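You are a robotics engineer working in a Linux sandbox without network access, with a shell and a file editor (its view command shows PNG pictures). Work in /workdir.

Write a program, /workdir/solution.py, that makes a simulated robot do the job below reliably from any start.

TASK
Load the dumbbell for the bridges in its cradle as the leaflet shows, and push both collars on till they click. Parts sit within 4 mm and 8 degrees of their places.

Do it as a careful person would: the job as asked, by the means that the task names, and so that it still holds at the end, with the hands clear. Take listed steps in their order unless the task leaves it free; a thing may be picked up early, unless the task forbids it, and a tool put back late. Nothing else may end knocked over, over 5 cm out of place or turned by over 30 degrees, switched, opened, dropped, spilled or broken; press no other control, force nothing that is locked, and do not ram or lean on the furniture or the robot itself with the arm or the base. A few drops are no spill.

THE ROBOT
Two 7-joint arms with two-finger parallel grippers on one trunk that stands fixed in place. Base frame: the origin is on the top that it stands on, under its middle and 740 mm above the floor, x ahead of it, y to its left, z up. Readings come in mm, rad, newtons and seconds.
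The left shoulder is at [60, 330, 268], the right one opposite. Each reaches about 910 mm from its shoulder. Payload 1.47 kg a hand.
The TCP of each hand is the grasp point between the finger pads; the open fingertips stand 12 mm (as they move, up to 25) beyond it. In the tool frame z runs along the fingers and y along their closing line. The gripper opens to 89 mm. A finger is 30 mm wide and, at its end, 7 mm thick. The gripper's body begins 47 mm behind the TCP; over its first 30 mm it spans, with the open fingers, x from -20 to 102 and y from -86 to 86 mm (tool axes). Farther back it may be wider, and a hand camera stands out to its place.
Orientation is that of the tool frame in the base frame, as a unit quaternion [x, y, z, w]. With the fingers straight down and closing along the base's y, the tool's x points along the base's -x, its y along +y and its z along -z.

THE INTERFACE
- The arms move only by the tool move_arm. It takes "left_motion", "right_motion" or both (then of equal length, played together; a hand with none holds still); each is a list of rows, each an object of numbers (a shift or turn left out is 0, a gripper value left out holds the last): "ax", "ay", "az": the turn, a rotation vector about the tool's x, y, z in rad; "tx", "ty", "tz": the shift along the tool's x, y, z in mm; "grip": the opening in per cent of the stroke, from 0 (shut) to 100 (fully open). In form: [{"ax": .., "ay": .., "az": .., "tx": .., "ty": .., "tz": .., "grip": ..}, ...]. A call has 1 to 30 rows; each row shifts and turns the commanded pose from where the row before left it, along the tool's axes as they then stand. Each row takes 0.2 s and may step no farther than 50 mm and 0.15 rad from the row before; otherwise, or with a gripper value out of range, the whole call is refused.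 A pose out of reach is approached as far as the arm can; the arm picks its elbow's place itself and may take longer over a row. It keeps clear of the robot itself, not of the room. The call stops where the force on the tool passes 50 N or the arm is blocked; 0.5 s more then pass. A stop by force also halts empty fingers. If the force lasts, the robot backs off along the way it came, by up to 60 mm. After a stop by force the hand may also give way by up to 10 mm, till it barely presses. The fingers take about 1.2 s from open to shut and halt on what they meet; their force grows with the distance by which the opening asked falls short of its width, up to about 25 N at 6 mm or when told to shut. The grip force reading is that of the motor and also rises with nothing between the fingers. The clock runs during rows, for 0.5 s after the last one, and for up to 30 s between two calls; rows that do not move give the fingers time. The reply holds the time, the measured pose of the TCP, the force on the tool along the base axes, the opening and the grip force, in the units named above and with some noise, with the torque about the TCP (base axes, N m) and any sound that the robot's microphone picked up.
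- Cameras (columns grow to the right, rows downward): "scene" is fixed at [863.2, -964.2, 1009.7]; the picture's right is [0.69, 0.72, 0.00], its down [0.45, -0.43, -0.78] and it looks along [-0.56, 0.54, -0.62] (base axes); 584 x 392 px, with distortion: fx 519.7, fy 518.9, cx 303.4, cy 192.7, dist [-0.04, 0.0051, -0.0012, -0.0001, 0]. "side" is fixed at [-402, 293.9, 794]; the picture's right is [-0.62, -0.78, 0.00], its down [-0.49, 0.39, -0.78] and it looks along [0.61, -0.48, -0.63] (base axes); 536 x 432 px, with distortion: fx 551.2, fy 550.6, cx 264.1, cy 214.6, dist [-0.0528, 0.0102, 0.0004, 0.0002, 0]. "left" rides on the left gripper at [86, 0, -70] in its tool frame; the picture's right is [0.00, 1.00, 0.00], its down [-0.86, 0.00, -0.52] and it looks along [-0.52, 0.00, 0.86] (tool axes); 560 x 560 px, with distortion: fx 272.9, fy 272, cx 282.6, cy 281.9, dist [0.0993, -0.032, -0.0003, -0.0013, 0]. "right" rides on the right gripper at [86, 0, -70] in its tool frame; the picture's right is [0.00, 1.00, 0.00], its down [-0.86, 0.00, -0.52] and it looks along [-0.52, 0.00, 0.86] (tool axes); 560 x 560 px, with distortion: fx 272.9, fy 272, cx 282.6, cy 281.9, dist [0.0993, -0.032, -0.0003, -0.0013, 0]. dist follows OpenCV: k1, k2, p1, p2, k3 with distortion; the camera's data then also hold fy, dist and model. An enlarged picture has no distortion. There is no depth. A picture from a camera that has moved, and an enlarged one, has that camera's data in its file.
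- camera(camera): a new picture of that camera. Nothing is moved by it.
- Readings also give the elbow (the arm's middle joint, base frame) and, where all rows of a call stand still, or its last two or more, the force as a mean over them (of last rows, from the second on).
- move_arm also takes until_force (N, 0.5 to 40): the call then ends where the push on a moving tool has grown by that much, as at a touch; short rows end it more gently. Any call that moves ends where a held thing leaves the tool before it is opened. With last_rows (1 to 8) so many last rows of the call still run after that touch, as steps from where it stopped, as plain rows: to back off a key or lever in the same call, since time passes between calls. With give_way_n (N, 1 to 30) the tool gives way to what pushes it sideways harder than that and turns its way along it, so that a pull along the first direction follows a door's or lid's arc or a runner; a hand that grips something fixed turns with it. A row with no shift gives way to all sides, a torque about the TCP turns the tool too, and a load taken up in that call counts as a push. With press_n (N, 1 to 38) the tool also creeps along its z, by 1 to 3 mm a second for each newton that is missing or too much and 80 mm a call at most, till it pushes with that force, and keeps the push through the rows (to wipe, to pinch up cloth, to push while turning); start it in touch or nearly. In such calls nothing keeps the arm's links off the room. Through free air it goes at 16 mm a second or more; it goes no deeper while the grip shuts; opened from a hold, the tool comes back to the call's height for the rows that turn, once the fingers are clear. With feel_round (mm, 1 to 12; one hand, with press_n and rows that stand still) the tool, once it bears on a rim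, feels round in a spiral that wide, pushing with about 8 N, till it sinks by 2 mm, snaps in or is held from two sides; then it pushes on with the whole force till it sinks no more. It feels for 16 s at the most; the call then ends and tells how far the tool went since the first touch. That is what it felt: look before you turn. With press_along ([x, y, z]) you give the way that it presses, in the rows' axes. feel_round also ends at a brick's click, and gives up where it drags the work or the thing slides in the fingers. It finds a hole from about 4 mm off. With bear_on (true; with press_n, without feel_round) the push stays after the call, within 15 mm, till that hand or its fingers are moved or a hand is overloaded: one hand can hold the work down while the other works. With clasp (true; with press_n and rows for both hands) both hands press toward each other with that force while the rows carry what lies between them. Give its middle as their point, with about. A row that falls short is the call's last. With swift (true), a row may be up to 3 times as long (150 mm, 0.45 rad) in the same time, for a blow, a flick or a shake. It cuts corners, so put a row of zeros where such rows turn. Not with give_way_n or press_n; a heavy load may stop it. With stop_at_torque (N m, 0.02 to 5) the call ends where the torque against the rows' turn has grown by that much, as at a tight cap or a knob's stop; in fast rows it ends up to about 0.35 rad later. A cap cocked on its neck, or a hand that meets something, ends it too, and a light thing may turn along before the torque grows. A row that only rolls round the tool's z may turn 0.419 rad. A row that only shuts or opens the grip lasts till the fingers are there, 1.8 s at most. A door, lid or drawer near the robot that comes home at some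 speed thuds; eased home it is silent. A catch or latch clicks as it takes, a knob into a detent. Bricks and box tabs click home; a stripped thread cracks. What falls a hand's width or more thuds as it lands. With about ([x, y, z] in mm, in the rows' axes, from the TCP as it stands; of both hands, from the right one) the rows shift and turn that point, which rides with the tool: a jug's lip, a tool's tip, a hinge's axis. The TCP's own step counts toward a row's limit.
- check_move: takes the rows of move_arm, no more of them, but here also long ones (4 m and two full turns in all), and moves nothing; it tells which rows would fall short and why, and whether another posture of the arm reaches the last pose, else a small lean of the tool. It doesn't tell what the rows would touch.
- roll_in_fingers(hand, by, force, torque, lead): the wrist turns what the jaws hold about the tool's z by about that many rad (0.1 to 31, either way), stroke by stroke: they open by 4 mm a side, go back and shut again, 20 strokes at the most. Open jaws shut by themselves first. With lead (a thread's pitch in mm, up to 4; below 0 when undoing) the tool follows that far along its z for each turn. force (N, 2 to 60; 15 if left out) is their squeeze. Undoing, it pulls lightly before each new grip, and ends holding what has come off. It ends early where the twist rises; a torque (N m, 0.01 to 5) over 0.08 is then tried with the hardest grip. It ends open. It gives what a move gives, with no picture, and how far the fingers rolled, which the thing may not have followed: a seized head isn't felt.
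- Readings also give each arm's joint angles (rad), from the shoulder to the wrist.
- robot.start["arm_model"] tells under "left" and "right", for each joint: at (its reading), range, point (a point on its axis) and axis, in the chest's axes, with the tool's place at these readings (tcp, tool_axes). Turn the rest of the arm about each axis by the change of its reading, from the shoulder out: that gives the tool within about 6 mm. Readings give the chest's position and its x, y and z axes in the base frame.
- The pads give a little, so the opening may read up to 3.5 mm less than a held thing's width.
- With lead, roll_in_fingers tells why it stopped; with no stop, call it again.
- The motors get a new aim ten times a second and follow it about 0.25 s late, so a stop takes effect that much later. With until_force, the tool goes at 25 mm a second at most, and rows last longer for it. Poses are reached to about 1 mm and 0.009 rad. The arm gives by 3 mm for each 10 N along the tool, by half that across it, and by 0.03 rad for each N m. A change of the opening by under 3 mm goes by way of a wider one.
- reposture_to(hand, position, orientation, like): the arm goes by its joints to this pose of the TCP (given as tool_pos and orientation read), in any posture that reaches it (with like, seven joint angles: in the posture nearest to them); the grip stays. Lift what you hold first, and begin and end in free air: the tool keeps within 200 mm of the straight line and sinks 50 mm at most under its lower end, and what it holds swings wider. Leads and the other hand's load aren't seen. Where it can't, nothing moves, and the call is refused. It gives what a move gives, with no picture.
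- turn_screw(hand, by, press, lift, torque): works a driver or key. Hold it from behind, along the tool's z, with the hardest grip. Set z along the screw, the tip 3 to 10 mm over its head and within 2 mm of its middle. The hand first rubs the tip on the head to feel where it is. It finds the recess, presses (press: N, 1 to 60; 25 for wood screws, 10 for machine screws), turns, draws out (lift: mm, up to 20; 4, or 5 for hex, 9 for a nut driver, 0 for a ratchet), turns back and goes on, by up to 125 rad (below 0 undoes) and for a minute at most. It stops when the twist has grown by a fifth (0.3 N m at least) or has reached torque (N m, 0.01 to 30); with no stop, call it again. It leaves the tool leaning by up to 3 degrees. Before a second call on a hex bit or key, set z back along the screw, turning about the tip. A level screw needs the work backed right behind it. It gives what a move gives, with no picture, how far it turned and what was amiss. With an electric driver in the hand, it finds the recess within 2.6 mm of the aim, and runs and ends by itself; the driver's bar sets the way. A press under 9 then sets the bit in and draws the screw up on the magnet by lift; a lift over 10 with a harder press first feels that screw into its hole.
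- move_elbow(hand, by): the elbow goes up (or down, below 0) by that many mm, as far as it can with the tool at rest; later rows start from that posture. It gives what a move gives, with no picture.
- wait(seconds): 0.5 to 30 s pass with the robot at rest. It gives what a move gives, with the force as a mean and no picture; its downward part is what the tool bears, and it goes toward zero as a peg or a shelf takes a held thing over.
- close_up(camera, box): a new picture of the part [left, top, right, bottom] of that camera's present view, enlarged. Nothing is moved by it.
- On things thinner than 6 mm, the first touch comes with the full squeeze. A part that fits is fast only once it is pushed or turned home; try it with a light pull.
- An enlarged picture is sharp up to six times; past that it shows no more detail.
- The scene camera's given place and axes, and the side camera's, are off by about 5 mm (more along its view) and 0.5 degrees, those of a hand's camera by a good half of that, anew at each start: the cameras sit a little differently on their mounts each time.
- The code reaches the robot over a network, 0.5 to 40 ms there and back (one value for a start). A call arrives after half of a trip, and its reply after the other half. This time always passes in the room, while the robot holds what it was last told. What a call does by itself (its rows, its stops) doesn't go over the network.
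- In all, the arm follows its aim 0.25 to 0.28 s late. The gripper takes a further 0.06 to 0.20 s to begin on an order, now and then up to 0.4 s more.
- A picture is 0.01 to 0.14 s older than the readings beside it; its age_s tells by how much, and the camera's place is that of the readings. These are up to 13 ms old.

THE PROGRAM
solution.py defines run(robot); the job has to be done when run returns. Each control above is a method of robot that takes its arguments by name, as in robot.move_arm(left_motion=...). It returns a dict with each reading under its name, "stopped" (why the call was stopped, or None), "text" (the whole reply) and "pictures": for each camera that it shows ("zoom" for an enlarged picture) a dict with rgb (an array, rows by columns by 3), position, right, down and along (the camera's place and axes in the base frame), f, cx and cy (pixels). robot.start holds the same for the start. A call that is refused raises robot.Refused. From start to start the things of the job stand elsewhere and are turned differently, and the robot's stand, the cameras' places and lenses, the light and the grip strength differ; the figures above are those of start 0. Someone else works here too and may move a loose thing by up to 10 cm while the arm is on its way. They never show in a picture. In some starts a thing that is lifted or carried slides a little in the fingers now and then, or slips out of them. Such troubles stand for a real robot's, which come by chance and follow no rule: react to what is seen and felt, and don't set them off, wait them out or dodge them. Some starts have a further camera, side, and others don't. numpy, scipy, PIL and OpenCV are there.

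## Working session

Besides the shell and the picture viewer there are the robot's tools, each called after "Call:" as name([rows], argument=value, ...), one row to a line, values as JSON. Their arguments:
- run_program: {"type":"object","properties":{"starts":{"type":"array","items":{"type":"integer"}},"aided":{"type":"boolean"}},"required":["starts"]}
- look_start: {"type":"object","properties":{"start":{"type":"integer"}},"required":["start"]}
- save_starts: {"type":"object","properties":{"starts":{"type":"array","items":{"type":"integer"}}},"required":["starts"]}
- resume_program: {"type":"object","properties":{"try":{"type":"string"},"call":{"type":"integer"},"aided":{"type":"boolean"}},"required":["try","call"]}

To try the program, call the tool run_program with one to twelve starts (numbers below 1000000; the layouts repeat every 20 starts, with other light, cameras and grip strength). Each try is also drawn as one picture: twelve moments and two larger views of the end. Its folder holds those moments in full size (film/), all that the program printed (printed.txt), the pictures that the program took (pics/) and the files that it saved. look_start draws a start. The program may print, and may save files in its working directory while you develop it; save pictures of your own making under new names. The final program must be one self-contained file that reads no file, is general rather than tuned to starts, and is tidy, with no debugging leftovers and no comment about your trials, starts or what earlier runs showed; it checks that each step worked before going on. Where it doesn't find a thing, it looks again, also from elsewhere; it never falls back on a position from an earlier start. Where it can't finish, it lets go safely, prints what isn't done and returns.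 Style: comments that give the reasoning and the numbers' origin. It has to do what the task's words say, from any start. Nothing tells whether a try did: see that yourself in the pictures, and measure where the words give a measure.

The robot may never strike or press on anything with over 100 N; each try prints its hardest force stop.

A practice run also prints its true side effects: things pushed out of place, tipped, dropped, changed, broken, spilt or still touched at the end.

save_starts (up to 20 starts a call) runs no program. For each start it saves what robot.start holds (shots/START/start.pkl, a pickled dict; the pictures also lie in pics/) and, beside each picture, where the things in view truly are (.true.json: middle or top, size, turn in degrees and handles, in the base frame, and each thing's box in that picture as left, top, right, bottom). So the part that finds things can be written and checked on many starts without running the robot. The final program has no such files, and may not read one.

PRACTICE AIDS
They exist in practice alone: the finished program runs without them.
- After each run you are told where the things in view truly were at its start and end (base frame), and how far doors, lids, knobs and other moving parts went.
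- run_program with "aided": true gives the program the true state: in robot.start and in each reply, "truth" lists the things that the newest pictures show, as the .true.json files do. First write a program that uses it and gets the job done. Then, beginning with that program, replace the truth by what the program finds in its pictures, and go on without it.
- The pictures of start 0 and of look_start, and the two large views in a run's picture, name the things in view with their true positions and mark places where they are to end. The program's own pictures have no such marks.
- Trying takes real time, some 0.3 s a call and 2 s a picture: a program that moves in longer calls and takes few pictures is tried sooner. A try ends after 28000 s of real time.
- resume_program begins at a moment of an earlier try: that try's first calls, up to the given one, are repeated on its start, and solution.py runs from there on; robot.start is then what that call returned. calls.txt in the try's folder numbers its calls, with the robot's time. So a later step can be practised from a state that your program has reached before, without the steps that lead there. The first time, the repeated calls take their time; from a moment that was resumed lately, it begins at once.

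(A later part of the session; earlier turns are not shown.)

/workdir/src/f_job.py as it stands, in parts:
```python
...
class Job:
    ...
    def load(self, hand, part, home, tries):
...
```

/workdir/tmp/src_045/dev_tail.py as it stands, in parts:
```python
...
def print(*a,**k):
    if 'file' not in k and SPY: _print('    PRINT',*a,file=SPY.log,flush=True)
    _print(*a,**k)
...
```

```bash
cd /workdir; cat runs/046_start440/log.txt | cut -c1-330 | head -80; cat src/dev_log.py src/dev_tail.py src/dev_drop.py res.py
```

```text
1 435s repo l [299.6, 150.1, 259.8] F [0.3, 0.4, 0.1] M [0.02, 0.01, -0.01] w 9.9 q [-0.21 -0.62  0.62  2.37  0.4   1.49  0.21] W347  
2 436s wait l [299.5, 149.9, 259.8] F [0.1, -0.2, -0.1] M [-0.01, 0.0, -0.02] w 9.9 q [-0.21 -0.62  0.62  2.37  0.4   1.49  0.22] W346  
3 close_up {'camera': 'left', 'box': [0, 0, 560, 560]}
4 439s repo l [234.2, 35.5, 199.3] F [0.7, -0.5, 0.1] M [0.01, 0.05, 0.0] w 9.9 q [ 0.11 -0.44  0.76  2.41  0.45  1.23 -0.96] W359  
5 440s wait l [234.4, 35.8, 199.6] F [0.1, -0.4, 0.2] M [-0.03, -0.03, 0.03] w 9.9 q [ 0.11 -0.45  0.76  2.41  0.45  1.23 -0.96] W359  
6 close_up {'camera': 'left', 'box': [248, 163, 430, 345]}
7 442s repo l [268.5, 70.7, 200.0] F [0.4, -0.5, -0.5] M [-0.03, -0.01, 0.0] w 9.9 q [-0.04 -0.48  0.76  2.43  0.46  1.25  0.46] W353  
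8 444s wait l [268.4, 70.6, 199.9] F [0.8, 0.5, 0.2] M [0.01, 0.01, 0.01] w 9.9 q [-0.04 -0.48  0.76  2.43  0.46  1.25  0.46] W353  
9 close_up {'camera': 'left', 'box': [201, 216, 363, 378]}
10 446s repo l [234.4, 105.3, 199.9] F [0.2, -0.2, 0.3] M [-0.01, 0.0, 0.01] w 9.9 q [-0.08 -0.74  0.76  2.56  0.58  1.39  1.9 ] W345  
11 447s wait l [234.2, 105.3, 199.9] F [0.1, 0.1, -0.3] M [-0.03, -0.01, 0.0] w 9.9 q [-0.08 -0.74  0.76  2.56  0.58  1.39  1.9 ] W345  
12 close_up {'camera': 'left', 'box': [134, 163, 316, 345]}
    FIT locate v3 [119.12  63.47   3.9 ] moved [ 0.71 -0.89  1.9 ] axis [-0.02 -0.    1.  ] share 0.93 [('small', [120.0, 63.0, 5.0], 133.0, 180)]
13 454s move l [234.2, 105.3, 199.8] F [-0.5, -0.4, -0.1] M [-0.05, 0.01, -0.01] w 86.1 q [-0.08 -0.74  0.76  2.56  0.58  1.39  1.9 ] W345  
14 455s repo l [182.7, 96.3, 145.0] F [-1.2, 0.7, -0.6] M [0.01, 0.03, 0.05] w 86.1 q [ 0.01 -0.97  0.82  2.82  0.94  1.34  1.49] W350  
15 reposture_to REFUSED it found no way there; nothing moved
16 457s move l [185.7, 97.8, 143.7] F [-0.5, 0.7, -0.5] M [0.03, -0.03, 0.0] w 86.1 q [ 0.97 -0.67 -0.08  2.9   0.27  0.9   2.05] W502 stopped in row 1 (left hand): the arm was blocked; the commanded pose is now the measured one ['the left forearm leant on something, up to 59 N', 'hardest press of base, trunk or arm so far: 52 N
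    PRINT x: the arm cannot get there
17 458s move l [185.4, 97.7, 143.9] F [0.3, 0.1, -0.5] M [-0.01, -0.03, -0.02] w 86.1 q [ 0.97 -0.68 -0.08  2.9   0.27  0.9   2.05] W502  ['hardest press of base, trunk or arm so far: 52 N', 'stops so far: 1']
18 459s move l [184.0, 99.8, 148.5] F [0.5, 0.9, 0.2] M [0.0, 0.01, -0.03] w 86.1 q [ 0.96 -0.68 -0.07  2.88  0.26  0.94  2.05] W502 stopped in row 3 (left hand): the arm was blocked (forearm on something outside); the commanded pose is now th ['the left forearm leant on something, up to 53 N', 'hardest press of base, trunk or a
19 461s repo l [222.3, 116.5, 185.3] F [0.1, -0.4, 0.1] M [-0.01, 0.0, 0.03] w 86.1 q [-0.1  -0.87  0.73  2.67  0.72  1.4   1.06] W340  ['the left forearm leant on something, up to 16 N', 'hardest press of base, trunk or arm so far: 52 N', 'stops so far: 2']
20 462s repo l [261.3, 133.1, 222.7] F [0.0, -0.2, -0.1] M [-0.01, 0.05, 0.03] w 86.1 q [-0.18 -0.76  0.68  2.52  0.56  1.45  0.63] W338  ['hardest press of base, trunk or arm so far: 52 N', 'stops so far: 2']
21 464s repo l [298.9, 150.5, 259.7] F [0.2, 0.5, 0.2] M [-0.03, -0.01, 0.03] w 86.1 q [-0.22 -0.62  0.63  2.37  0.4   1.49  0.21] W346  ['hardest press of base, trunk or arm so far: 52 N', 'stops so far: 2']
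22 465s wait l [298.8, 150.4, 259.8] F [0.2, -0.8, -0.8] M [0.04, -0.02, 0.01] w 86.1 q [-0.22 -0.62  0.63  2.37  0.4   1.49  0.22] W346  ['hardest press of base, trunk or arm so far: 52 N', 'stops so far: 2']
23 close_up {'camera': 'left', 'box': [0, 0, 560, 560]}
24 467s repo l [234.1, 35.7, 199.0] F [-0.2, 0.3, 0.8] M [0.02, -0.02, 0.01] w 86.1 q [ 0.12 -0.44  0.75  2.42  0.45  1.23 -0.96] W360  ['hardest press of base, trunk or arm so far: 52 N', 'stops so far: 2']
25 468s wait l [234.4, 35.7, 199.5] F [-0.5, -0.1, 0.0] M [-0.02, -0.01, 0.02] w 86.1 q [ 0.12 -0.44  0.75  2.42  0.45  1.23 -0.96] W360  ['hardest press of base, trunk or arm so far: 52 N', 'stops so far: 2']
26 close_up {'camera': 'left', 'box': [247, 163, 429, 345]}
27 471s repo l [269.1, 70.2, 199.5] F [0.0, -0.2, 0.2] M [0.01, 0.0, 0.02] w 86.1 q [-0.04 -0.48  0.77  2.43  0.46  1.25  0.47] W351  ['hardest press of base, trunk or arm so far: 52 N', 'stops so far: 2']
28 472s wait l [269.1, 70.0, 199.6] F [0.3, -0.3, -0.5] M [0.01, -0.01, -0.01] w 86.1 q [-0.04 -0.48  0.77  2.43  0.46  1.25  0.46] W351  ['hardest press of base, trunk or arm so far: 52 N', 'stops so far: 2']
29 close_up {'camera': 'left', 'box': [201, 217, 363, 379]}
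30 475s repo l [234.5, 104.8, 199.9] F [0.5, -0.1, 0.2] M [-0.01, 0.01, 0.0] w 86.1 q [-0.08 -0.74  0.76  2.56  0.58  1.39  1.89] W344  ['hardest press of base, trunk or arm so far: 52 N', 'stops so far: 2']
31 476s wait l [234.7, 105.1, 199.8] F [-0.1, -0.5, -0.2] M [-0.01, 0.0, 0.02] w 86.1 q [-0.08 -0.74  0.76  2.56  0.58  1.38  1.89] W344  ['hardest press of base, trunk or arm so far: 52 N', 'stops so far: 2']
32 close_up {'camera': 'left', 'box': [134, 163, 316, 345]}
    FIT locate v7 [118.94  63.43   3.68] moved [-0.11 -0.68 -1.32] axis [-0.02  0.    1.  ] share 0.94 [('small', [120.0, 63.0, 5.0], 133.0, 180)]
33 481s move l [234.7, 105.1, 199.8] F [0.2, -0.1, -0.7] M [0.0, -0.01, -0.01] w 86.1 q [-0.08 -0.74  0.76  2.56  0.58  1.38  1.89] W344  ['hardest press of base, trunk or arm so far: 52 N', 'stops so far: 2']
34 483s repo l [182.4, 96.3, 145.1] F [0.2, -0.2, 0.4] M [-0.03, -0.02, 0.0] w 86.1 q [ 0.01 -0.96  0.82  2.82  0.94  1.34  1.48] W351  ['hardest press of base, trunk or arm so far: 52 N', 'stops so far: 2']
35 reposture_to REFUSED it found no way there; nothing moved
36 485s move l [184.8, 97.3, 144.5] F [-0.2, -0.4, 0.4] M [0.03, 0.0, 0.02] w 86.1 q [ 0.96 -0.68 -0.08  2.9   0.27  0.91  2.03] W501 stopped in row 1 (left hand): the arm was blocked (forearm on something outside); the commanded pose is now th ['the left forearm leant on something, up to 62 N', 'hardest press of base, trunk or 
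    PRINT x: the arm cannot get there
37 485s move l [184.7, 97.2, 144.7] F [-0.4, -0.1, -0.3] M [0.01, 0.01, 0.02] w 86.1 q [ 0.96 -0.68 -0.08  2.9   0.28  0.91  2.03] W502  ['hardest press of base, trunk or arm so far: 52 N', 'stops so far: 3']
38 486s move l [183.1, 99.2, 149.0] F [0.5, 0.1, 0.3] M [-0.01, 0.02, 0.03] w 86.1 q [ 0.96 -0.68 -0.07  2.88  0.27  0.94  2.03] W502 stopped in row 3 (left hand): the arm was blocked (forearm on something outside); the commanded pose is now th ['the left forearm leant on something, up to 52 N', 'hardest press of base, trunk or 
39 489s repo l [241.1, 124.4, 204.5] F [0.3, 0.3, 0.3] M [0.01, -0.01, -0.02] w 88.7 q [-0.12 -0.8   0.69  2.6   0.62  1.41  0.86] W344  ['the left forearm leant on something, up to 24 N', 'hardest press of base, trunk or arm so far: 52 N', 'stops so far: 4']
40 490s repo l [299.0, 150.1, 259.5] F [0.3, -0.7, -0.1] M [-0.02, -0.03, 0.01] w 88.7 q [-0.22 -0.62  0.63  2.36  0.4   1.49  0.22] W346  ['hardest press of base, trunk or arm so far: 52 N', 'stops so far: 4']
41 491s wait l [299.0, 150.2, 259.4] F [-0.3, -0.2, 0.3] M [0.0, 0.01, 0.01] w 88.7 q [-0.22 -0.62  0.63  2.37  0.4   1.49  0.22] W346  ['hardest press of base, trunk or arm so far: 52 N', 'stops so far: 4']
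42 close_up {'camera': 'left', 'box': [0, 0, 560, 560]}
43 494s repo l [234.1, 35.4, 199.7] F [0.1, 0.4, -0.5] M [0.03, 0.0, -0.02] w 88.7 q [ 0.1  -0.45  0.76  2.41  0.46  1.23 -0.96] W358  ['hardest press of base, trunk or arm so far: 52 N', 'stops so far: 4']
44 495s wait l [234.0, 35.8, 199.9] F [0.2, -0.6, 0.3] M [-0.01, -0.02, 0.01] w 88.7 q [ 0.1  -0.45  0.76  2.41  0.46  1.23 -0.96] W359  ['hardest press of base, trunk or arm so far: 52 N', 'stops so far: 4']
45 close_up {'camera': 'left', 'box': [247, 164, 429, 345]}
46 497s repo l [268.8, 71.0, 199.5] F [-0.4, 0.1, 0.2] M [0.01, 0.01, 0.03] w 88.7 q [-0.04 -0.48  0.77  2.43  0.45  1.25  0.46] W352  ['hardest press of base, trunk or arm so far: 52 N', 'stops so far: 4']
47 499s wait l [268.9, 71.0, 199.7] F [0.5, 0.5, -0.2] M [-0.01, 0.03, -0.02] w 88.7 q [-0.04 -0.48  0.77  2.43  0.45  1.25  0.46] W352  ['hardest press of base, trunk or arm so far: 52 N', 'stops so far: 4']
48 close_up {'camera': 'left', 'box': [201, 217, 363, 379]}
49 501s repo l [234.2, 106.2, 200.2] F [0.2, 0.0, -0.4] M [0.01, 0.0, 0.02] w 88.7 q [-0.08 -0.75  0.76  2.56  0.58  1.39  1.89] W345  ['hardest press of base, trunk or arm so far: 52 N', 'stops so far: 4']
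50 502s wait l [234.1, 105.9, 200.1] F [-0.2, -0.1, 0.3] M [-0.05, 0.01, 0.03] w 88.7 q [-0.08 -0.75  0.76  2.56  0.58  1.39  1.89] W345  ['hardest press of base, trunk or arm so far: 52 N', 'stops so far: 4']
51 close_up {'camera': 'left', 'box': [134, 164, 316, 346]}
    FIT locate v11 [119.14  63.32   3.79] moved [0.89 1.54 1.79] axis [-0.02 -0.    1.  ] share 0.94 [('small', [120.0, 63.0, 5.0], 133.0, 180)]
52 508s move l [234.1, 105.9, 200.1] F [0.5, 0.2, 0.5] M [-0.02, -0.01, 0.02] w 86.0 q [-0.08 -0.75  0.76  2.56  0.58  1.39  1.89] W345  ['hardest press of base, trunk or arm so far: 52 N', 'stops so far: 4']
53 510s repo l [182.9, 96.3, 144.5] F [-0.2, 0.3, 0.4] M [0.0, 0.02, 0.02] w 86.0 q [ 0.01 -0.96  0.82  2.82  0.94  1.34  1.49] W350  ['hardest press of base, trunk or arm so far: 52 N', 'stops so far: 4']
54 reposture_to REFUSED it found no way there; nothing moved
55 513s move l [187.1, 98.7, 142.8] F [-0.5, 1.0, 0.8] M [0.0, 0.01, -0.04] w 86.0 q [ 0.91 -0.66 -0.02  2.89  0.3   0.91  2.02] W493 stopped in row 1 (left hand): the arm was blocked; the commanded pose is now the measured one ['the left forearm leant on something, up to 160 N', 'hardest press of base, trunk or arm so far: 122 
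    PRINT x: the arm cannot get there
56 514s move l [187.1, 98.7, 142.8] F [0.3, -0.4, -0.8] M [0.01, 0.01, -0.04] w 88.9 q [ 0.91 -0.66 -0.02  2.89  0.3   0.91  2.02] W493  ['hardest press of base, trunk or arm so far: 122 N', 'stops so far: 5']
57 516s move l [188.7, 103.7, 165.8] F [0.2, -0.3, 1.0] M [-0.03, 0.0, 0.01] w 88.9 q [ 0.81 -0.71  0.06  2.84  0.33  1.04  1.98] W492 stopped in row 4 (left hand): the arm was blocked (forearm on something outside); the commanded pose is now th ['the left forearm leant on something, up to 62 N', 'hardest press of base, trunk or
58 518s repo l [243.7, 126.7, 212.9] F [0.1, -1.3, 0.0] M [-0.04, -0.05, 0.02] w 88.9 q [-0.13 -0.8   0.67  2.58  0.61  1.44  0.86] W343  ['hardest press of base, trunk or arm so far: 122 N', 'stops so far: 6']
59 520s repo l [299.1, 150.1, 260.3] F [0.4, -0.3, -0.5] M [0.0, -0.01, -0.03] w 88.9 q [-0.22 -0.62  0.62  2.37  0.4   1.49  0.22] W346  ['hardest press of base, trunk or arm so far: 122 N', 'stops so far: 6']
60 521s wait l [298.9, 150.0, 260.1] F [-0.5, 0.2, 1.4] M [-0.03, -0.01, -0.01] w 88.9 q [-0.21 -0.62  0.62  2.37  0.4   1.49  0.21] W347  ['hardest press of base, trunk or arm so far: 122 N', 'stops so far: 6']
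61 close_up {'camera': 'left', 'box': [0, 0, 560, 560]}
62 523s repo l [233.8, 36.0, 199.8] F [0.0, 0.2, -0.4] M [-0.01, -0.02, 0.01] w 88.9 q [ 0.12 -0.45  0.75  2.42  0.45  1.22 -0.96] W360  ['hardest press of base, trunk or arm so far: 122 N', 'stops so far: 6']
63 524s wait l [234.0, 36.3, 199.9] F [0.5, -1.3, -0.5] M [-0.02, 0.02, 0.02] w 88.9 q [ 0.12 -0.45  0.75  2.42  0.46  1.22 -0.96] W361  ['hardest press of base, trunk or arm so far: 122 N', 'stops so far: 6']
64 close_up {'camera': 'left', 'box': [248, 164, 430, 346]}
65 527s repo l [269.0, 71.0, 199.8] F [0.3, 1.0, -0.3] M [0.0, 0.0, 0.01] w 88.9 q [-0.04 -0.48  0.77  2.43  0.45  1.25  0.47] W352  ['hardest press of base, trunk or arm so far: 122 N', 'stops so far: 6']
66 528s wait l [268.9, 70.8, 200.0] F [0.6, -0.2, 0.4] M [-0.01, 0.02, -0.01] w 88.9 q [-0.04 -0.48  0.77  2.43  0.45  1.25  0.46] W352  ['hardest press of base, trunk or arm so far: 122 N', 'stops so far: 6']
67 close_up {'camera': 'left', 'box': [201, 217, 363, 378]}
68 531s repo l [234.3, 106.0, 199.9] F [-0.5, 0.2, 0.3] M [0.0, -0.02, 0.04] w 88.9 q [-0.08 -0.74  0.76  2.56  0.58  1.39  1.89] W344  ['hardest press of base, trunk or arm so far: 122 N', 'stops so far: 6']
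69 532s wait l [234.3, 105.9, 199.8] F [0.0, 0.5, -0.2] M [0.01, 0.05, 0.0] w 88.9 q [-0.08 -0.74  0.76  2.56  0.58  1.39  1.89] W344  ['hardest press of base, trunk or arm so far: 122 N', 'stops so far: 6']
70 close_up {'camera': 'left', 'box': [134, 163, 316, 345]}
    FIT locate v15 [119.33  63.41   4.15] moved [-2.05 -1.31 -0.85] axis [-0.02 -0.    1.  ] share 0.94 [('small', [120.0, 63.0, 5.0], 133.0, 180)]
71 538s move l [234.3, 105.9, 199.7] F [-0.1, 0.2, 0.0] M [-0.03, -0.01, -0.03] w 86.2 q [-0.08 -0.74  0.76  2.56  0.58  1.39  1.89] W344  ['hardest press of base, trunk or arm so far: 122 N', 'stops so far: 6']
72 540s repo l [182.5, 96.6, 145.2] F [-0.4, -0.5, 0.1] M [0.01, -0.02, -0.02] w 86.2 q [ 0.01 -0.96  0.82  2.82  0.94  1.34  1.48] W350  ['hardest press of base, trunk or arm so far: 122 N', 'stops so far: 6']
73 reposture_to REFUSED it found no way there; nothing moved

np.set_printoptions(precision=2, suppress=True, linewidth=200)
import pickle
class Spy:
    """dev only: logs calls"""
    def __init__(s,robot,verbose=True):
        s.r=robot; s.start=robot.start; s.Refused=robot.Refused; s.n=0; s.verbose=verbose; s.truth=robot.start.get('truth')
        s.link=Linkage(ARM_MODEL['left'],[0,0,268]) if 'arm_model' not in robot.start else Linkage(robot.start['arm_model']['left'],robot.start['chest position'])
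        s.maxW=0; s.log=open('log.txt','w')
    def __getattr__(s,name):
        f=getattr(s.r,name)
        def g(**kw):
            s.n+=1
            try: r=f(**kw)
            except s.Refused as e:
                print(s.n,name,'REFUSED',e,file=s.log,flush=True); raise
            if 'truth' in r:
                old={} if not s.truth else {(t['name'],tuple(t['centre'])) for t in s.truth}
                ch=[(t['name'].split()[0],*map(int,t['centre']),int(t['yaw']),t['tilt']) for t in r['truth'] if (t['name'],tuple(t['centre'])) not in old]
                s.truth=r['truth']
                if ch and name not in('camera','close_up'): print('      changed',ch,file=s.log,flush=True)
            if name in('camera','close_up'):
                s.pic=dict(r['pictures'].get('zoom',{}))
                print(s.n,name,kw,file=s.log,flush=True)
            elif 'left_tool_pos' in r:
                W=s.link.forward(np.array(r['left_joint angles']))[2]; s.maxW=max(s.maxW,W)
                h=kw.get('hand') or ('left' if 'left_motion' in kw else 'right' if 'right_motion' in kw else getattr(s,'h','left')); s.h=h
                extra=[l for l in r['text'].split('\n') if not l.startswith(('left_','right_','time','chest','left joints','right joints','stopped','head pan'))]
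                print(s.n,'%.0fs'%r['time'],name[:4],h[0],r[h+'_tool_pos'],'F',r[h+'_ft_force'],'M',r[h+'_moment'],'w',r[h+'_width'],'q',np.array(r[h+'_joint angles']),'W%d'%W,(r['stopped'] or '').replace('the force on the tool changed by as much as was asked','UNTIL')[:110],extra or '',file=s.log,flush=True)
            else: print(s.n,name,r['text'][:300],file=s.log,flush=True)
            return r
        return g
    def say(s,*a): print('   ',*a,file=s.log,flush=True)
    def T(s,only=None):
        s.camera(camera='scene')
        s.say('T',[(t['name'].split()[0],*map(int,t['centre']),int(t['yaw']),t['tilt']) for t in s.truth or [] if t['name']!='leaflet' and t['centre'][0]<200 or (only and only in t['name'])])

_run, _fit, _look = run, fit, Hand.look
SPY=None; VIEWS=[]
def fit(views, shape, shade, p, R, *a, **k):
    import inspect
    out=_fit(views, shape, shade, p, R, *a, **k)
    who=inspect.stack()[1].function
    near=sorted(SPY.truth or [],key=lambda t:np.linalg.norm(np.array(t['centre'])-out[0]))[:1]
    SPY.say('FIT',who,'v%d'%(len(VIEWS)-1),out[0],'moved',out[0]-p,'axis',out[1][:,1],'share %.2f'%out[2],[(t['name'].split()[0],t['centre'],t['yaw'],t['tilt']) for t in near])
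    for v in VIEWS[-len(views):]: v.update(who=who,p0=p,R0=R,p=out[0],R=out[1],shape=shape)
    return out
def look(self,*a,**k):
    v=_look(self,*a,**k); VIEWS.append(dict(pic=SPY.pic,mount=self.mount,tp=self.p,tR=self.R,hand=self.name,n=SPY.n,truth=SPY.truth,gain=self.gain)); return v
Hand.look=look
_bih=Job.bar_in_hand
def bih(hand,held):
    out=_bih(hand,held); SPY.say('BARHELD',held,out,out is not None and hand.where(out),[t['centre'] for t in SPY.truth or [] if 'bar' in t['name']]); return out
Job.bar_in_hand=staticmethod(bih)
_print=print
def print(*a,**k):
    if 'file' not in k and SPY: _print('    PRINT',*a,file=SPY.log,flush=True)
    _print(*a,**k)
_stock=Station.add_rack
def add_rack(self,side,stock):
    SPY.say('STOCK',[(q.name,p.round().tolist()) for q,p in stock]); _stock(self,side,stock)
Station.add_rack=add_rack
def run(robot):
    global SPY
    SPY=Spy(robot)
    try: _run(SPY)
    finally:
        for v in VIEWS: v['pic']['rgb']=cv2.imencode('.jpg',v['pic']['rgb'],[1,96])[1]
        pickle.dump(VIEWS,open('views.pkl','wb')); print('calls',SPY.n,'maxW %.0f'%SPY.maxW)

# dev only: practise the recovery by letting parts fall on purpose
_take,_carry=Hand.take,Hand.carry
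RNG=None; ARMED={}
def take(self,p,width):
    global RNG
    if RNG is None: RNG=np.random.default_rng(int(abs(SPY.start['pictures']['left']['rgb'].astype(int).sum()))%100000)
    _take(self,p,width)
    again=ARMED.get('last')==(self.name,width) and ARMED.get('fell')
    ARMED.update(last=(self.name,width),fell=False,d=(8+200*RNG.random()**1.5) if RNG.random()<(0.05 if again or width>70 else 0.55) else 1e9)
def carry(self,width,p,R=None):
    p0,R0=self.aim; n=np.linalg.norm(np.array(p)-p0)
    if n>ARMED.get('d',1e9):
        t=ARMED['d']/n; ARMED.update(d=1e9,fell=True)
        self.line(p0+t*(p-p0),between(R0,R0 if R is None else R,t),step=5)
        self.open_to(self.width+5); self.feel(); self.open_to(0)
        print('DROP',self.name,width,'at',self.p.round(),[(t['name'].split()[0],*map(int,t['centre']),int(t['yaw']),t['tilt']) for t in SPY.truth if 'leaf' not in t['name'] and (t['tilt'] not in (89,90,91) or t['centre'][2] not in (37,43,53,60,61,62))],file=SPY.log)
        self.check_hold(width)
    ARMED['d']=ARMED.get('d',1e9)-n
    _carry(self,width,p,R)
Hand.take,Hand.carry=take,carry
# python res.py RUN body.py : dev build that resumes with the calibration of RUN and runs body(job, spy)
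import sys,pickle,subprocess,numpy as np
from scipy.spatial.transform import Rotation
V=pickle.load(open('runs/%s/views.pkl'%sys.argv[1],'rb'))
mount={};gain={};poses=[]
for v in V:
    mount[v['hand']]=list(map(float,v['mount']))
    if np.ndim(v['gain']): gain[v['hand']]=list(map(float,v['gain']))
    if v.get('who')=='calibrate': poses.append((v['p'],v['R']))
origin=np.mean([p for p,_ in poses],axis=0).tolist(); axes=Rotation.from_matrix([R for _,R in poses]).mean().as_matrix().tolist()
open('tmp/res_tail.py','w').write('''
STATE=%r
def setup(job,done):
    """done: (left count, right count) of parts gone from the racks; all but 'lost' are loaded"""
    st=job.station
    if any(g for g,_ in done): st.add_bar()
    for h,(gone,loaded) in zip(job.hands,done):
        items=[(q,st.place(x,h.side*y,q.height)) for q,x,y in((LARGE,123,186),(LARGE,123,232),(SMALL,121,278),(COLLAR,118.5,324))]
        _stock(st,h.side,items); st.stock=[i for i in st.stock if not any(i is j for j in items[:gone])]
        st.loaded+=[(q,st.on_axis(h,home)) for q,home in STEPS[:loaded]]
def _run(spy):
    r=spy.r
    start=dict(r.wait(seconds=0.5)); start['arm_model']=ARM_MODEL
    start['pictures']={n:r.camera(camera=n)['pictures'][n] for n in ('left','right')}
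    spy.start=start
    job=Job(spy); job.station=Station(np.array(STATE['origin']),np.array(STATE['axes']),[h.linkage.shoulder for h in job.hands])
    for h in job.hands:
        h.mount=np.array(STATE['mount'].get(h.name,[0]*6)); h.gain=np.array(STATE['gain'].get(h.name,[1,1,1.]))
    try: body(job,spy)
    except (Trouble,Again,spy.Refused) as why: print('Not done:',repr(why))
'''%dict(origin=origin,axes=axes,mount=mount,gain=gain)+open(sys.argv[2]).read())
subprocess.run(['./mk.sh','tmp/res_tail.py'])
print(origin)
```

```bash
cd /workdir; ls runs | tail -40 | tr '\n' ' '; echo; for d in runs/03[5-9]_* runs/04[0-5]_*; do n=$(grep -c REFUSED $d/log.txt 2>/dev/null); l=$(grep -c 'leant on' $d/log.txt 2>/dev/null); [ "$n$l" != "00" ] && echo $d refused $n leant $l; done
```

```text
036_start0 037_start300 038_start317 039_start400 039_start401 039_start402 039_start404 039_start405 039_start408 039_start409 039_start411 039_start414 039_start417 040_start405 041_start414 042_start411 043_start414 044_start420 044_start421 044_start422 044_start424 044_start425 044_start426 044_start427 044_start428 044_start429 044_start430 044_start431 044_start437 045_start440 045_start441 045_start442 045_start444 045_start445 045_start448 045_start449 045_start451 045_start454 045_start457 046_start440 
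runs/035_start308 refused 3 leant 0
runs/045_start440 refused 5 leant 5
```

```bash
cd /workdir; diff tmp/src_045/b_arm.py src/b_arm.py; diff tmp/src_045/e_station.py src/e_station.py; diff tmp/src_045/d_hand.py src/d_hand.py; diff tmp/src_045/f_job.py src/f_job.py; cat tmp/t1.py tmp/t2.py
```

```text
9a10
>         self.low[5] = 0  # the wrist stays bent one way: through straight, it would turn over
27,28c28,29
<     def posture(self, p, R, q):
<         """Joint angles near q for a pose, and the mm by which they miss it.
---
>     def posture(self, p, R):
>         """Joint angles for a pose, and the mm by which they miss it.
40,44c41,44
<         fits = []
<         for roll in (-2.0, 0.0, 2.0):  # the last joint spans almost a full turn: try its thirds
<             seed = np.clip(np.r_[q[:6], roll], self.low + 0.01, self.high - 0.01)
<             fits.append(least_squares(misfit, seed, bounds=(self.low, self.high), max_nfev=60))
<         best = min(fits, key=lambda fit: fit.cost)
---
>         # From the arm folded with the hand down. The last joint spans almost a full turn: try its thirds.
>         fits = [least_squares(misfit, [0, 0, 0, 2.3, 0, 1.2, roll], bounds=(self.low, self.high), max_nfev=60)
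>                 for roll in (-2.0, 0.0, 2.0)]
>         best = min(fits, key=lambda found: found.cost)
46a47,51
>     def passes(self, poses):
>         """Whether it reaches these poses with the elbow well off the wall, and without a roll the long way."""
>         angles, misses = zip(*[self.posture(*pose) for pose in poses])
>         return max(misses) < 1 and np.ptp(angles, axis=0)[6] < 2 and all(self.forward(q)[2] < 420 for q in angles)
> 
121,122c126
<         q1 = self.linkage.posture(p, R, self.q)[0]
<         q0 = self.q
---
>         q0, q1 = self.q, self.linkage.posture(p, R)[0]
127,128c131
<             q = q0 + (q1 - q0) * i / n
<             axes = self.linkage.forward(q)[1]
---
>             axes = self.linkage.forward(q0 + (q1 - q0) * i / n)[1]
131c134
<             like = q1 if i == n else self.linkage.posture(at, axes, q)[0]
---
>             like = q1 if i == n else self.linkage.posture(at, axes)[0]
56,57c56
<         self.boxes = [((-50, -56, 0), (50, 56, 6)), ((-28, -53, 0), (28, 53, 75)),  # the cradle
<                       ((-21, -66, 41), (21, 66, 82)), ((-13, -TIP - PLAY, 49), (13, TIP + PLAY, 74)),  # the bar
---
>         self.boxes = [((-50, -56, 0), (50, 56, 10)), ((-28, -53, 0), (28, 53, 75)),  # the cradle, screws and all
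84a84,86
>     def add_bar(self):
>         self.boxes += [((-21, -66, 41), (21, 66, 82)), ((-13, -TIP - PLAY, 49), (13, TIP + PLAY, 74))]
> 
117,120c119,123
<         def cost(grip):
<             p, R = grip
<             poses = [(p - 80 * R[:, 2], R), grip] + [(p + shift, R) for shift in onward]
<             room = self.clearance(sweep(gripper(opening), poses))
---
>         def poses(p, R):
>             return [(p + shift, R) for shift in (-80 * R[:, 2], 0, *onward)]
> 
>         def cost(p, R):
>             room = self.clearance(sweep(gripper(opening), poses(p, R)))
128,129c131,133
<         costs = [cost(grip) for grip in grips]
<         return grips[np.argmin(costs)] if np.isfinite(costs).any() else None
---
>         costs = np.array([cost(*grip) for grip in grips])
>         ranked = [grips[i] for i in np.argsort(costs)[:12] if np.isfinite(costs[i])]
>         return next((grip for grip in ranked if hand.linkage.passes(poses(*grip))), None)
58c58,60
<         return fit(views, self.shape, self.shade, p, R, [5, 5, 5, 10, 10, 10], [7, 5, 3, 2, 1.5, 1.5])
---
>         p, R, share = fit(views, self.shape, self.shade, p, R, [5, 5, 5, 10, 10, 10], [7, 5, 3, 2, 1.5, 1.5])
>         sunk = min((p + self.shape[0] @ R.T)[:, 2].min(), 0)  # nothing lies lower than the table
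>         return p - sunk * Z, R, share
134a137,141
> 
>     def rise(self):
>         """Up from the table, the longer part by the joints: in rows the elbow would swing out."""
>         self.shift(30 * Z, step=6)
>         self.travel([*self.aim[0][:2], 190], self.aim[1])
81c81
<         """Ends with the fingers over the handle; returns the bar's middle."""
---
>         """Ends over the bar; returns its middle."""
96c96
<             hand.line(seen + 84 * Z, R @ attitude(90))
---
>             hand.line(seen + 110 * Z, R @ attitude(90))
124,125c124,131
<         hand.open_to(52)
<         p = self.find_bar(hand)
---
>         hand.open_to(46)
>         p, square = self.find_bar(hand), hand.aim[1]
>         # With the TCP 9 mm over the axis, the fingertips stay off the table. Close beside the
>         # cradle, the hand has to lean away from the horns, and to grip higher.
>         grips = [(p - height * leant[:, 2], leant) for lean in range(-30, 31, 5)
>                  for leant in [square @ turn(X, lean)] for height in (9, 15)]
>         at, leant = station.best_grip(hand, grips, 46, square) or (p - 9 * square[:, 2], square)
>         hand.line(at - 75 * leant[:, 2], leant)
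127,128c133
<             # So high over the axis, the fingertips stay off the table, or off the cradle's foot and screw.
<             hand.take(p - (15 if 30 < station.local(p)[0] < 85 else 9) * hand.aim[1][:, 2], 30)
---
>             hand.take(at, 30)
145,146c150,151
<             hand.release(52, 20)
<             p = seat
---
>             hand.release(46, 20)
>             p, at = seat, seat - 9 * R[:, 2]
199a205,206
>         if share < 0.45 and not part.across:  # a plate that is square in the fingers fits by 0.65 or more
>             raise Again("it is askew in the fingers")
366,369c373,377
<         if straddles(turned[:, 1]):
<             self.pull_out(hand, part, p, turned)
<         elif part is LARGE:  # it is wider than the jaws open
<             self.tip_up(hand, part, self.drag(hand, part, p))
---
>         """Bring it to stand in the open, or at least nearer to that, by the first way that there is room for."""
>         if self.pull_out(hand, part, p, turned):
>             return
>         if part is LARGE:  # it is wider than the jaws open
>             self.tip_up(hand, part, self.drag(hand, part, p, turned))
371c379
<             self.drag(hand, part, p)
---
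>             self.drag(hand, part, p, turned)
389c397
<         hand.shift(60 * Z)
---
>         hand.rise()
392c400
<         """Pinch 12 mm of the rim of a part that stands in a tight spot, and stand it in the open."""
---
>         """Pinch 12 mm of the rim of a part that stands in a tight spot, and stand it in the open, if there's room."""
399c407
<             raise Trouble(f"the {part.name} stands where the fingers have no room")
---
>             return False
404a413
>         return True
434c443
<     def drag(self, hand, part, p):
---
>     def drag(self, hand, part, p, turned):
446,447c455,459
<         way = [station.place(across, hand.side * out, p[2]) for across, out in way + [(x, end - gap - 6)]]
<         opening, grips = 8, []  # so spread, the corner wedges 7 mm deep in the hole
---
>         way.append((x, end - (gap + 6 if part is LARGE else 90)))  # to turn one up takes room for the camera
>         way = [station.place(across, hand.side * out, p[2]) for across, out in way]
>         # So spread, the corner wedges in the hole 4 mm over the table: it goes 7 or 5 mm deep.
>         opening, grips = 11 if part is SMALL else 8, []
>         hole = p + (part.half - 4.5) * turned[:, 1] * np.sign(turned[2, 1])
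451c463
<                 grips.append((p + (part.half - 4.5) * Z - R @ [-15 * np.sign(lean), 0, fingertip(opening)], R))
---
>                 grips.append((hole - R @ [-15 * np.sign(lean), 0, fingertip(opening)], R))
453,454c465,466
<         if grip is None:
<             raise Trouble(f"the {part.name} lies where the fingers have no room")
---
>         if grip is None or abs(turned[2, 1]) < 0.75:  # or its hole is tilted by more than 41 degrees
>             raise Trouble(f"the {part.name} is where the fingers have no room")
463c475
<         hand.shift(130 * Z)
---
>         hand.rise()
485c497
<         hand.shift(25 * Z, step=5)  # the fingers end on its top: drawn back, they would pull it over
---
>         hand.rise()  # the fingers end on its top: drawn back, they would pull it over
503a516
>         self.station.add_bar()
exec(open('tmp/sg.py').read().split("if __name__=='__main__':\n  for")[0])
import traceback,time
class Done(Exception): pass
def stop(*a,**k): raise Done()
def go(y0,side,part,p,axis,done):
    st=station(y0,done); h=mk(y0,side); job=Job.__new__(Job); job.station=st; h.open_to=stop
    R=align(Y,unit(np.array(axis,float))); p=np.array(p,float); t=time.time()
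    bg=st.best_grip
    def spy(*a,**k):
        g=bg(*a,**k)
        if g is not None: print('   grip',g[0].round(),'z',g[1][:,2].round(2),'x',g[1][:,0].round(2),h.linkage.posture(*g)[0].round(2))
        return g
    st.best_grip=spy
    try:
        job.pick(h,part,p,R); job.rescue(h,part,p,R)
    except Done as e: print(part.name,p,[f.name for f in traceback.extract_tb(e.__traceback__)][1:-1],round(time.time()-t,1))
    except Trouble as e: print(part.name,p,e)
go(-100,1,SMALL,(119,63.5,4.5),(0,0,1),[(3,2),(2,2)])
go(-100,1,SMALL,(235,21,4.5),(0,0,1),[(3,2),(2,2)])
go(0,1,SMALL,(296,166.3,22.3),(.43,-.36,.83),[(3,2),(2,2)])
go(0,-1,COLLAR,(234.2,-362.5,20.8),(0,-.73,.68),[(3,3),(4,3)])
pk=pickle.load(open('tmp/ih3.pkl','rb'))
import collections
sh=collections.defaultdict(list)
for r in pk: sh[r[2]].append(max(f[1] for f in r[6]))
for k,v in sh.items(): print(k,np.sort(v)[:6].round(2))
# the bar beside the cradle
st=station(-50,[(0,0),(0,0)]); st.boxes=st.boxes[:5]+st.boxes[7:]; h=mk(-50,1)
for x in (115,95,85,80,72,60,45):
  for y in (0,-28,47):
    p=st.place(x,y,20.5); sq=turn(Z,7)@attitude(90)
    grips=[(p-hh*l[:,2],l) for lean in range(-30,31,5) for l in [sq@turn(X,lean)] for hh in (9,15)]
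    g=st.best_grip(h,grips,46,sq); print(x,y,None if g is None else (round(np.linalg.norm(g[0]-p)),round(math.degrees(math.acos(-g[1][2,2])))),end=' | ')
  print()
exec(open('tmp/sg.py').read().split("if __name__=='__main__':\n  for")[0])
st=station(-100,[(3,2),(2,2)]); h=mk(-100,1); part=SMALL; p=np.array([235,21,4.5]); width=76
corner=np.array([15,0,fingertip(width)]); usual=st.pose(270)@turn(Y,-25)
for yaw in range(0,360,15):
    flat=attitude(yaw); R=flat@turn(Y,-25); g=p+flat@[3,0,part.half-1.5]-R@corner
    pts=sweep(gripper(86),[(g-80*R[:,2],R),(g,R)])
    room=st.clearance(pts); worst=min(pts[-len(gripper(86)):],key=lambda q:st.clearance(q[None]))
    q,miss=h.linkage.posture(g,R)
    print(yaw,round(room,1),st.local(worst).round(),round(205-np.linalg.norm((g-250*R[:,2]-h.linkage.shoulder)[:2])),R[0,0].round(2),between(R,usual,.5)[0,0].round(2),q.round(1),round(miss,1))
```

```bash
cd /workdir; grep -B2 -A3 REFUSED runs/035_start308/log.txt | cut -c1-260; echo ------; grep -B2 -A2 REFUSED runs/045_start440/log.txt | cut -c1-260 | head -30; cat tmp/sg.py | head -40; python - <<'E'
import pickle
s=pickle.load(open('shots/0/start.pkl','rb'))
print(s['arm_model']['left']['range'])
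E
```

```text
102 157s move l [274.5, 150.1, 200.5] F [-0.6, 0.8, 0.6] M [0.0, -0.01, -0.02] w 8.1 q [-0.16 -0.67  0.68  2.56  0.47  1.35  1.77] W345  
103 159s repo l [252.1, 134.4, 164.8] F [0.3, -0.7, -0.9] M [0.06, 0.01, 0.01] w 8.1 q [-0.02 -1.01  0.84  2.8   0.69  1.15  1.44] W343  
104 reposture_to REFUSED it found no way there; nothing moved
105 162s move l [230.7, 118.9, 129.5] F [0.2, -0.1, -0.3] M [-0.01, 0.01, 0.0] w 8.1 q [ 0.58 -0.89  0.73  3.04  0.27  0.68  1.54] W446  
106 164s repo l [207.2, 104.6, 92.9] F [-0.6, 0.5, -0.2] M [0.0, 0.0, -0.01] w 8.1 q [ 1.11 -0.51  0.34  3.04 -0.92  0.69  2.17] W426  
107 165s move l [230.7, 103.3, 66.0] F [-0.2, -0.1, -0.4] M [0.02, 0.02, 0.0] w 8.1 q [ 0.91 -0.33  0.37  3.   -1.23  0.58  2.37] W382  
--
145 230s move l [257.8, 156.2, 200.2] F [-0.6, -0.8, -0.1] M [-0.03, 0.01, 0.01] w 8.2 q [-0.17 -0.76  0.68  2.6   0.52  1.4   1.74] W339  
146 232s repo l [234.5, 140.7, 164.5] F [-0.6, 0.2, 0.0] M [0.02, -0.04, 0.05] w 8.2 q [-0.03 -1.16  0.87  2.83  0.76  1.27  1.4 ] W337  
147 reposture_to REFUSED it found no way there; nothing moved
148 235s move l [211.7, 124.7, 128.9] F [1.0, -0.7, 0.2] M [0.02, -0.01, 0.01] w 8.2 q [ 0.73 -0.94  0.64  3.08  0.18  0.74  1.67] W478  
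149 238s repo l [189.3, 111.4, 93.3] F [0.7, -0.8, -0.2] M [0.0, 0.0, 0.03] w 8.2 q [ 1.59 -0.52 -0.08  3.04 -1.03  0.9   2.3 ] W433  
150 238s move l [211.5, 110.0, 67.5] F [0.9, 0.4, 0.5] M [-0.03, 0.0, 0.01] w 8.2 q [ 1.48 -0.36 -0.12  3.02 -1.24  0.78  2.42] W402  
--
190 306s move l [268.4, 159.8, 199.7] F [0.8, 0.1, 0.4] M [-0.01, 0.0, -0.01] w 7.9 q [-0.18 -0.73  0.68  2.58  0.49  1.38  1.74] W340  
191 307s repo l [245.6, 145.7, 164.7] F [-0.1, -0.1, 0.4] M [0.0, -0.04, 0.0] w 7.9 q [-0.02 -1.08  0.82  2.83  0.71  1.2   1.4 ] W344  
192 reposture_to REFUSED it found no way there; nothing moved
193 311s move l [223.1, 131.0, 129.5] F [-0.2, 1.1, 0.1] M [0.01, -0.02, 0.04] w 7.9 q [ 0.71 -0.94  0.61  3.09  0.15  0.71  1.63] W479  
194 312s repo l [200.8, 117.1, 93.3] F [-0.1, 0.3, -0.1] M [0.01, 0.0, 0.0] w 7.9 q [ 1.05 -0.62  0.47  3.1  -0.75  0.66  2.07] W443  
195 313s move l [222.3, 116.6, 67.4] F [-0.2, 0.7, 0.2] M [-0.04, -0.02, -0.01] w 7.9 q [ 0.76 -0.46  0.57  3.07 -1.05  0.5   2.26] W395  
------
      changed [('small', 125, 61, 125, -167, 149)]
426 642s repo l [132.6, 52.0, 139.6] F [0.3, -0.5, -3.2] M [-0.04, -0.02, -0.02] w 75.0 q [-0.67 -0.89  1.31  2.55 -2.   -1.35 -1.24] W203  ['stops so far: 1, the hardest at 50 N']
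427 reposture_to REFUSED it found no way there; nothing moved
      changed [('small', 141, 40, 120, -88, 139)]
428 646s move l [155.2, 40.9, 132.0] F [1.1, 0.1, -2.4] M [0.0, -0.07, -0.05] w 75.0 q [-0.86 -0.93  1.54  2.24 -2.18 -1.39  0.34] W158  ['stops so far: 1, the hardest at 50 N']
429 reposture_to REFUSED it found no way there; nothing moved
      changed [('small', 176, 23, 108, -4, 170)]
430 652s move l [177.1, 28.8, 125.4] F [0.8, 0.4, -3.5] M [-0.01, 0.01, 0.05] w 75.0 q [-1.06 -1.03  1.76  1.9  -2.37 -1.5   2.07] W109  ['stops so far: 1, the hardest at 50 N']
431 reposture_to REFUSED it found no way there; nothing moved
      changed [('small', 200, 22, 105, 34, 154)]
432 655s move l [191.4, 20.5, 121.2] F [0.0, -0.3, -2.0] M [0.02, -0.03, -0.01] w 75.0 q [-1.18 -1.09  1.93  1.67 -2.53 -1.56  3.05] W86  ["left hand out of reach, approached as far as the arm can: row 14 (row 14: the arm would meet the robot's body; short by 
433 reposture_to REFUSED it found no way there; nothing moved
434 656s move l [191.3, 20.6, 121.3] F [0.0, -0.3, -1.9] M [-0.01, 0.04, 0.03] w 75.0 q [-1.18 -1.09  1.93  1.67 -2.53 -1.56  3.05] W86  ["left hand out of reach, approached as far as the arm can: row 1 (row 1: the arm would meet the robot's body; short by 2.0
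435 reposture_to REFUSED it found no way there; nothing moved
436 657s move l [191.3, 20.6, 121.3] F [0.2, 0.4, -2.8] M [-0.01, 0.02, 0.02] w 75.0 q [-1.18 -1.09  1.93  1.67 -2.53 -1.56  3.05] W86  ["left hand out of reach, approached as far as the arm can: row 1 (row 1: the arm would meet the robot's body; short by 2.0 
437 657s move l [191.3, 20.6, 121.3] F [-0.7, 0.4, -2.3] M [0.02, 0.0, -0.01] w 75.0 q [-1.18 -1.09  1.93  1.67 -2.53 -1.56  3.05] W86  ["left hand out of reach, approached as far as the arm can: row 1 (row 1: the arm would meet the robot's body; short by 2.0 
import sys,pickle; sys.path.insert(0,".")
exec(''.join(open('src/%s.py'%n).read() for n in 'a_head b_arm c_vision d_hand e_station f_job dev_model'.split()))
class H: pass
def mk(y0,side):
    h=H(); h.side=side; h.name='left' if side>0 else 'right'; h.linkage=Linkage(ARM_MODEL[h.name],[0,0,268]); return h
def station(y0,done):
    st=Station(np.array([124.6,y0,0]),np.eye(3),[mk(y0,s).linkage.shoulder for s in (1,-1)])
    st.add_bar()
    for side,(gone,loaded) in zip((1,-1),done):
        h=mk(y0,side)
        items=[(q,st.place(x,side*y,q.height)) for q,x,y in((LARGE,123,186),(LARGE,123,232),(SMALL,121,278),(COLLAR,118.5,324))]
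        st.add_rack(side,items); st.stock=[i for i in st.stock if not any(i is j for j in items[:gone])]
        st.loaded+=[(q,st.on_axis(h,home)) for q,home in STEPS[:loaded]]
    return st
if __name__=='__main__':
  for y0,side,part,p,done in ((-100,-1,LARGE,(84,-244,48),[(1,1),(2,1)]),(-100,1,SMALL,(77,43,38),[(3,2),(2,2)])):
    st=station(y0,done); h=mk(y0,side); p=np.array(p,float)
    st.boxes[4]=(st.local(np.zeros(3))+(-110,-30,80),st.local(np.zeros(3))+(80,30,118))
    res=[]
    for lean in range(10,61,5):
      for ang in range(-10,91,10):   # where on the rim, from the top forward
        for depth in (10,14,20):
            R=attitude(180,lean); opening=part.width+8
            tipc=p+(part.radius-depth)*np.array([math.sin(math.radians(ang)),0,math.cos(math.radians(ang))])
            tcp=tipc-fingertip(part.width)*R[:,2]
            room=st.clearance(sweep(gripper(opening),[(tcp-80*R[:,2],R),(tcp,R),(tcp+60*X,R)]))
            cr=205-np.linalg.norm((tcp-250*R[:,2]-h.linkage.shoulder)[:2])
            res.append((round(room-max(cr-10,0),1),round(room,1),round(cr),lean,ang,depth,tcp.round()))
    res.sort(key=lambda r:-r[0]); print(part.name); [print(r) for r in res[:8]]
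[[-3.05433, 3.05433], [-2.02458, 2.05949], [-3.05433, 3.05433], [-0.05236, 3.15905], [-3.05433, 3.05433], [-1.65806, 3.10669], [-3.05433, 3.05433]]
```

```bash
cd /workdir; python - <<'E'
import re,glob,numpy as np
for side in 'lr':
    Q=[];W=[]
    for f in sorted(glob.glob('runs/04[45]_*/log.txt'))+sorted(glob.glob('runs/039_*/log.txt')):
        if '045_start440' in f: continue
        for l in open(f):
            m=re.match(r'(\d+) \d+s (\w+) (\w) \[.*? q \[(.*?)\] W(\d+)',l)
            if m and m.group(3)==side:
                Q.append(list(map(float,m.group(4).split())));W.append((int(m.group(5)),f,m.group(1),m.group(2)))
    Q=np.array(Q); print(side,len(Q)); print(np.percentile(Q,[0,0.1,1,50,99,99.9,100],axis=0).round(2))
    if side=='l': print(sorted(W)[-25:])
E
```

```text
l 6667
[[-0.41 -1.01 -0.22  0.98 -1.7   0.36 -2.88]
 [-0.39 -0.99 -0.2   1.38 -0.86  0.41 -2.83]
 [-0.34 -0.95  0.04  1.73 -0.07  0.47 -1.42]
 [ 0.07 -0.55  0.68  2.63  0.5   1.18  0.37]
 [ 1.19  0.24  1.08  3.09  0.88  1.58  2.32]
 [ 1.41  0.98  1.18  3.13  1.28  2.    2.81]
 [ 1.43  1.1   1.22  3.13  1.53  2.15  2.85]]
[(412, 'runs/045_start454/log.txt', '292', 'move'), (412, 'runs/045_start454/log.txt', '293', 'wait'), (413, 'runs/039_start408/log.txt', '134', 'move'), (413, 'runs/039_start408/log.txt', '135', 'move'), (413, 'runs/039_start408/log.txt', '136', 'wait'), (413, 'runs/039_start414/log.txt', '107', 'move'), (413, 'runs/039_start414/log.txt', '117', 'move'), (413, 'runs/039_start414/log.txt', '118', 'move'), (413, 'runs/039_start414/log.txt', '128', 'move'), (413, 'runs/039_start414/log.txt', '150', 'move'), (413, 'runs/039_start414/log.txt', '151', 'move'), (413, 'runs/039_start414/log.txt', '152', 'move'), (413, 'runs/045_start454/log.txt', '296', 'move'), (413, 'runs/045_start454/log.txt',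 '297', 'wait'), (414, 'runs/039_start414/log.txt', '106', 'move'), (414, 'runs/039_start414/log.txt', '139', 'move'), (414, 'runs/039_start414/log.txt', '140', 'move'), (414, 'runs/039_start414/log.txt', '95', 'move'), (414, 'runs/039_start414/log.txt', '96', 'move'), (429, 'runs/045_start448/log.txt', '285', 'move'), (437, 'runs/039_start400/log.txt', '330', 'move'), (447, 'runs/045_start448/log.txt', '286', 'move'), (458, 'runs/045_start448/log.txt', '287', 'move'), (458, 'runs/045_start448/log.txt', '288', 'move'), (479, 'runs/045_start448/log.txt', '289', 'move')]
r 5504
[[-1.5  -1.04 -0.59  1.81 -0.85  0.37 -2.86]
 [-1.2  -1.   -0.32  1.87 -0.85  0.49 -2.81]
 [-0.49 -0.94 -0.09  2.07 -0.17  0.71 -1.4 ]
 [ 0.44 -0.64  0.02  2.85  0.16  1.19  0.54]
 [ 1.17  0.01  0.53  3.11  0.63  1.62  2.46]
 [ 1.44  1.03  1.03  3.14  1.09  1.98  2.86]
 [ 1.45  1.04  1.15  3.16  1.31  2.09  2.87]]
```

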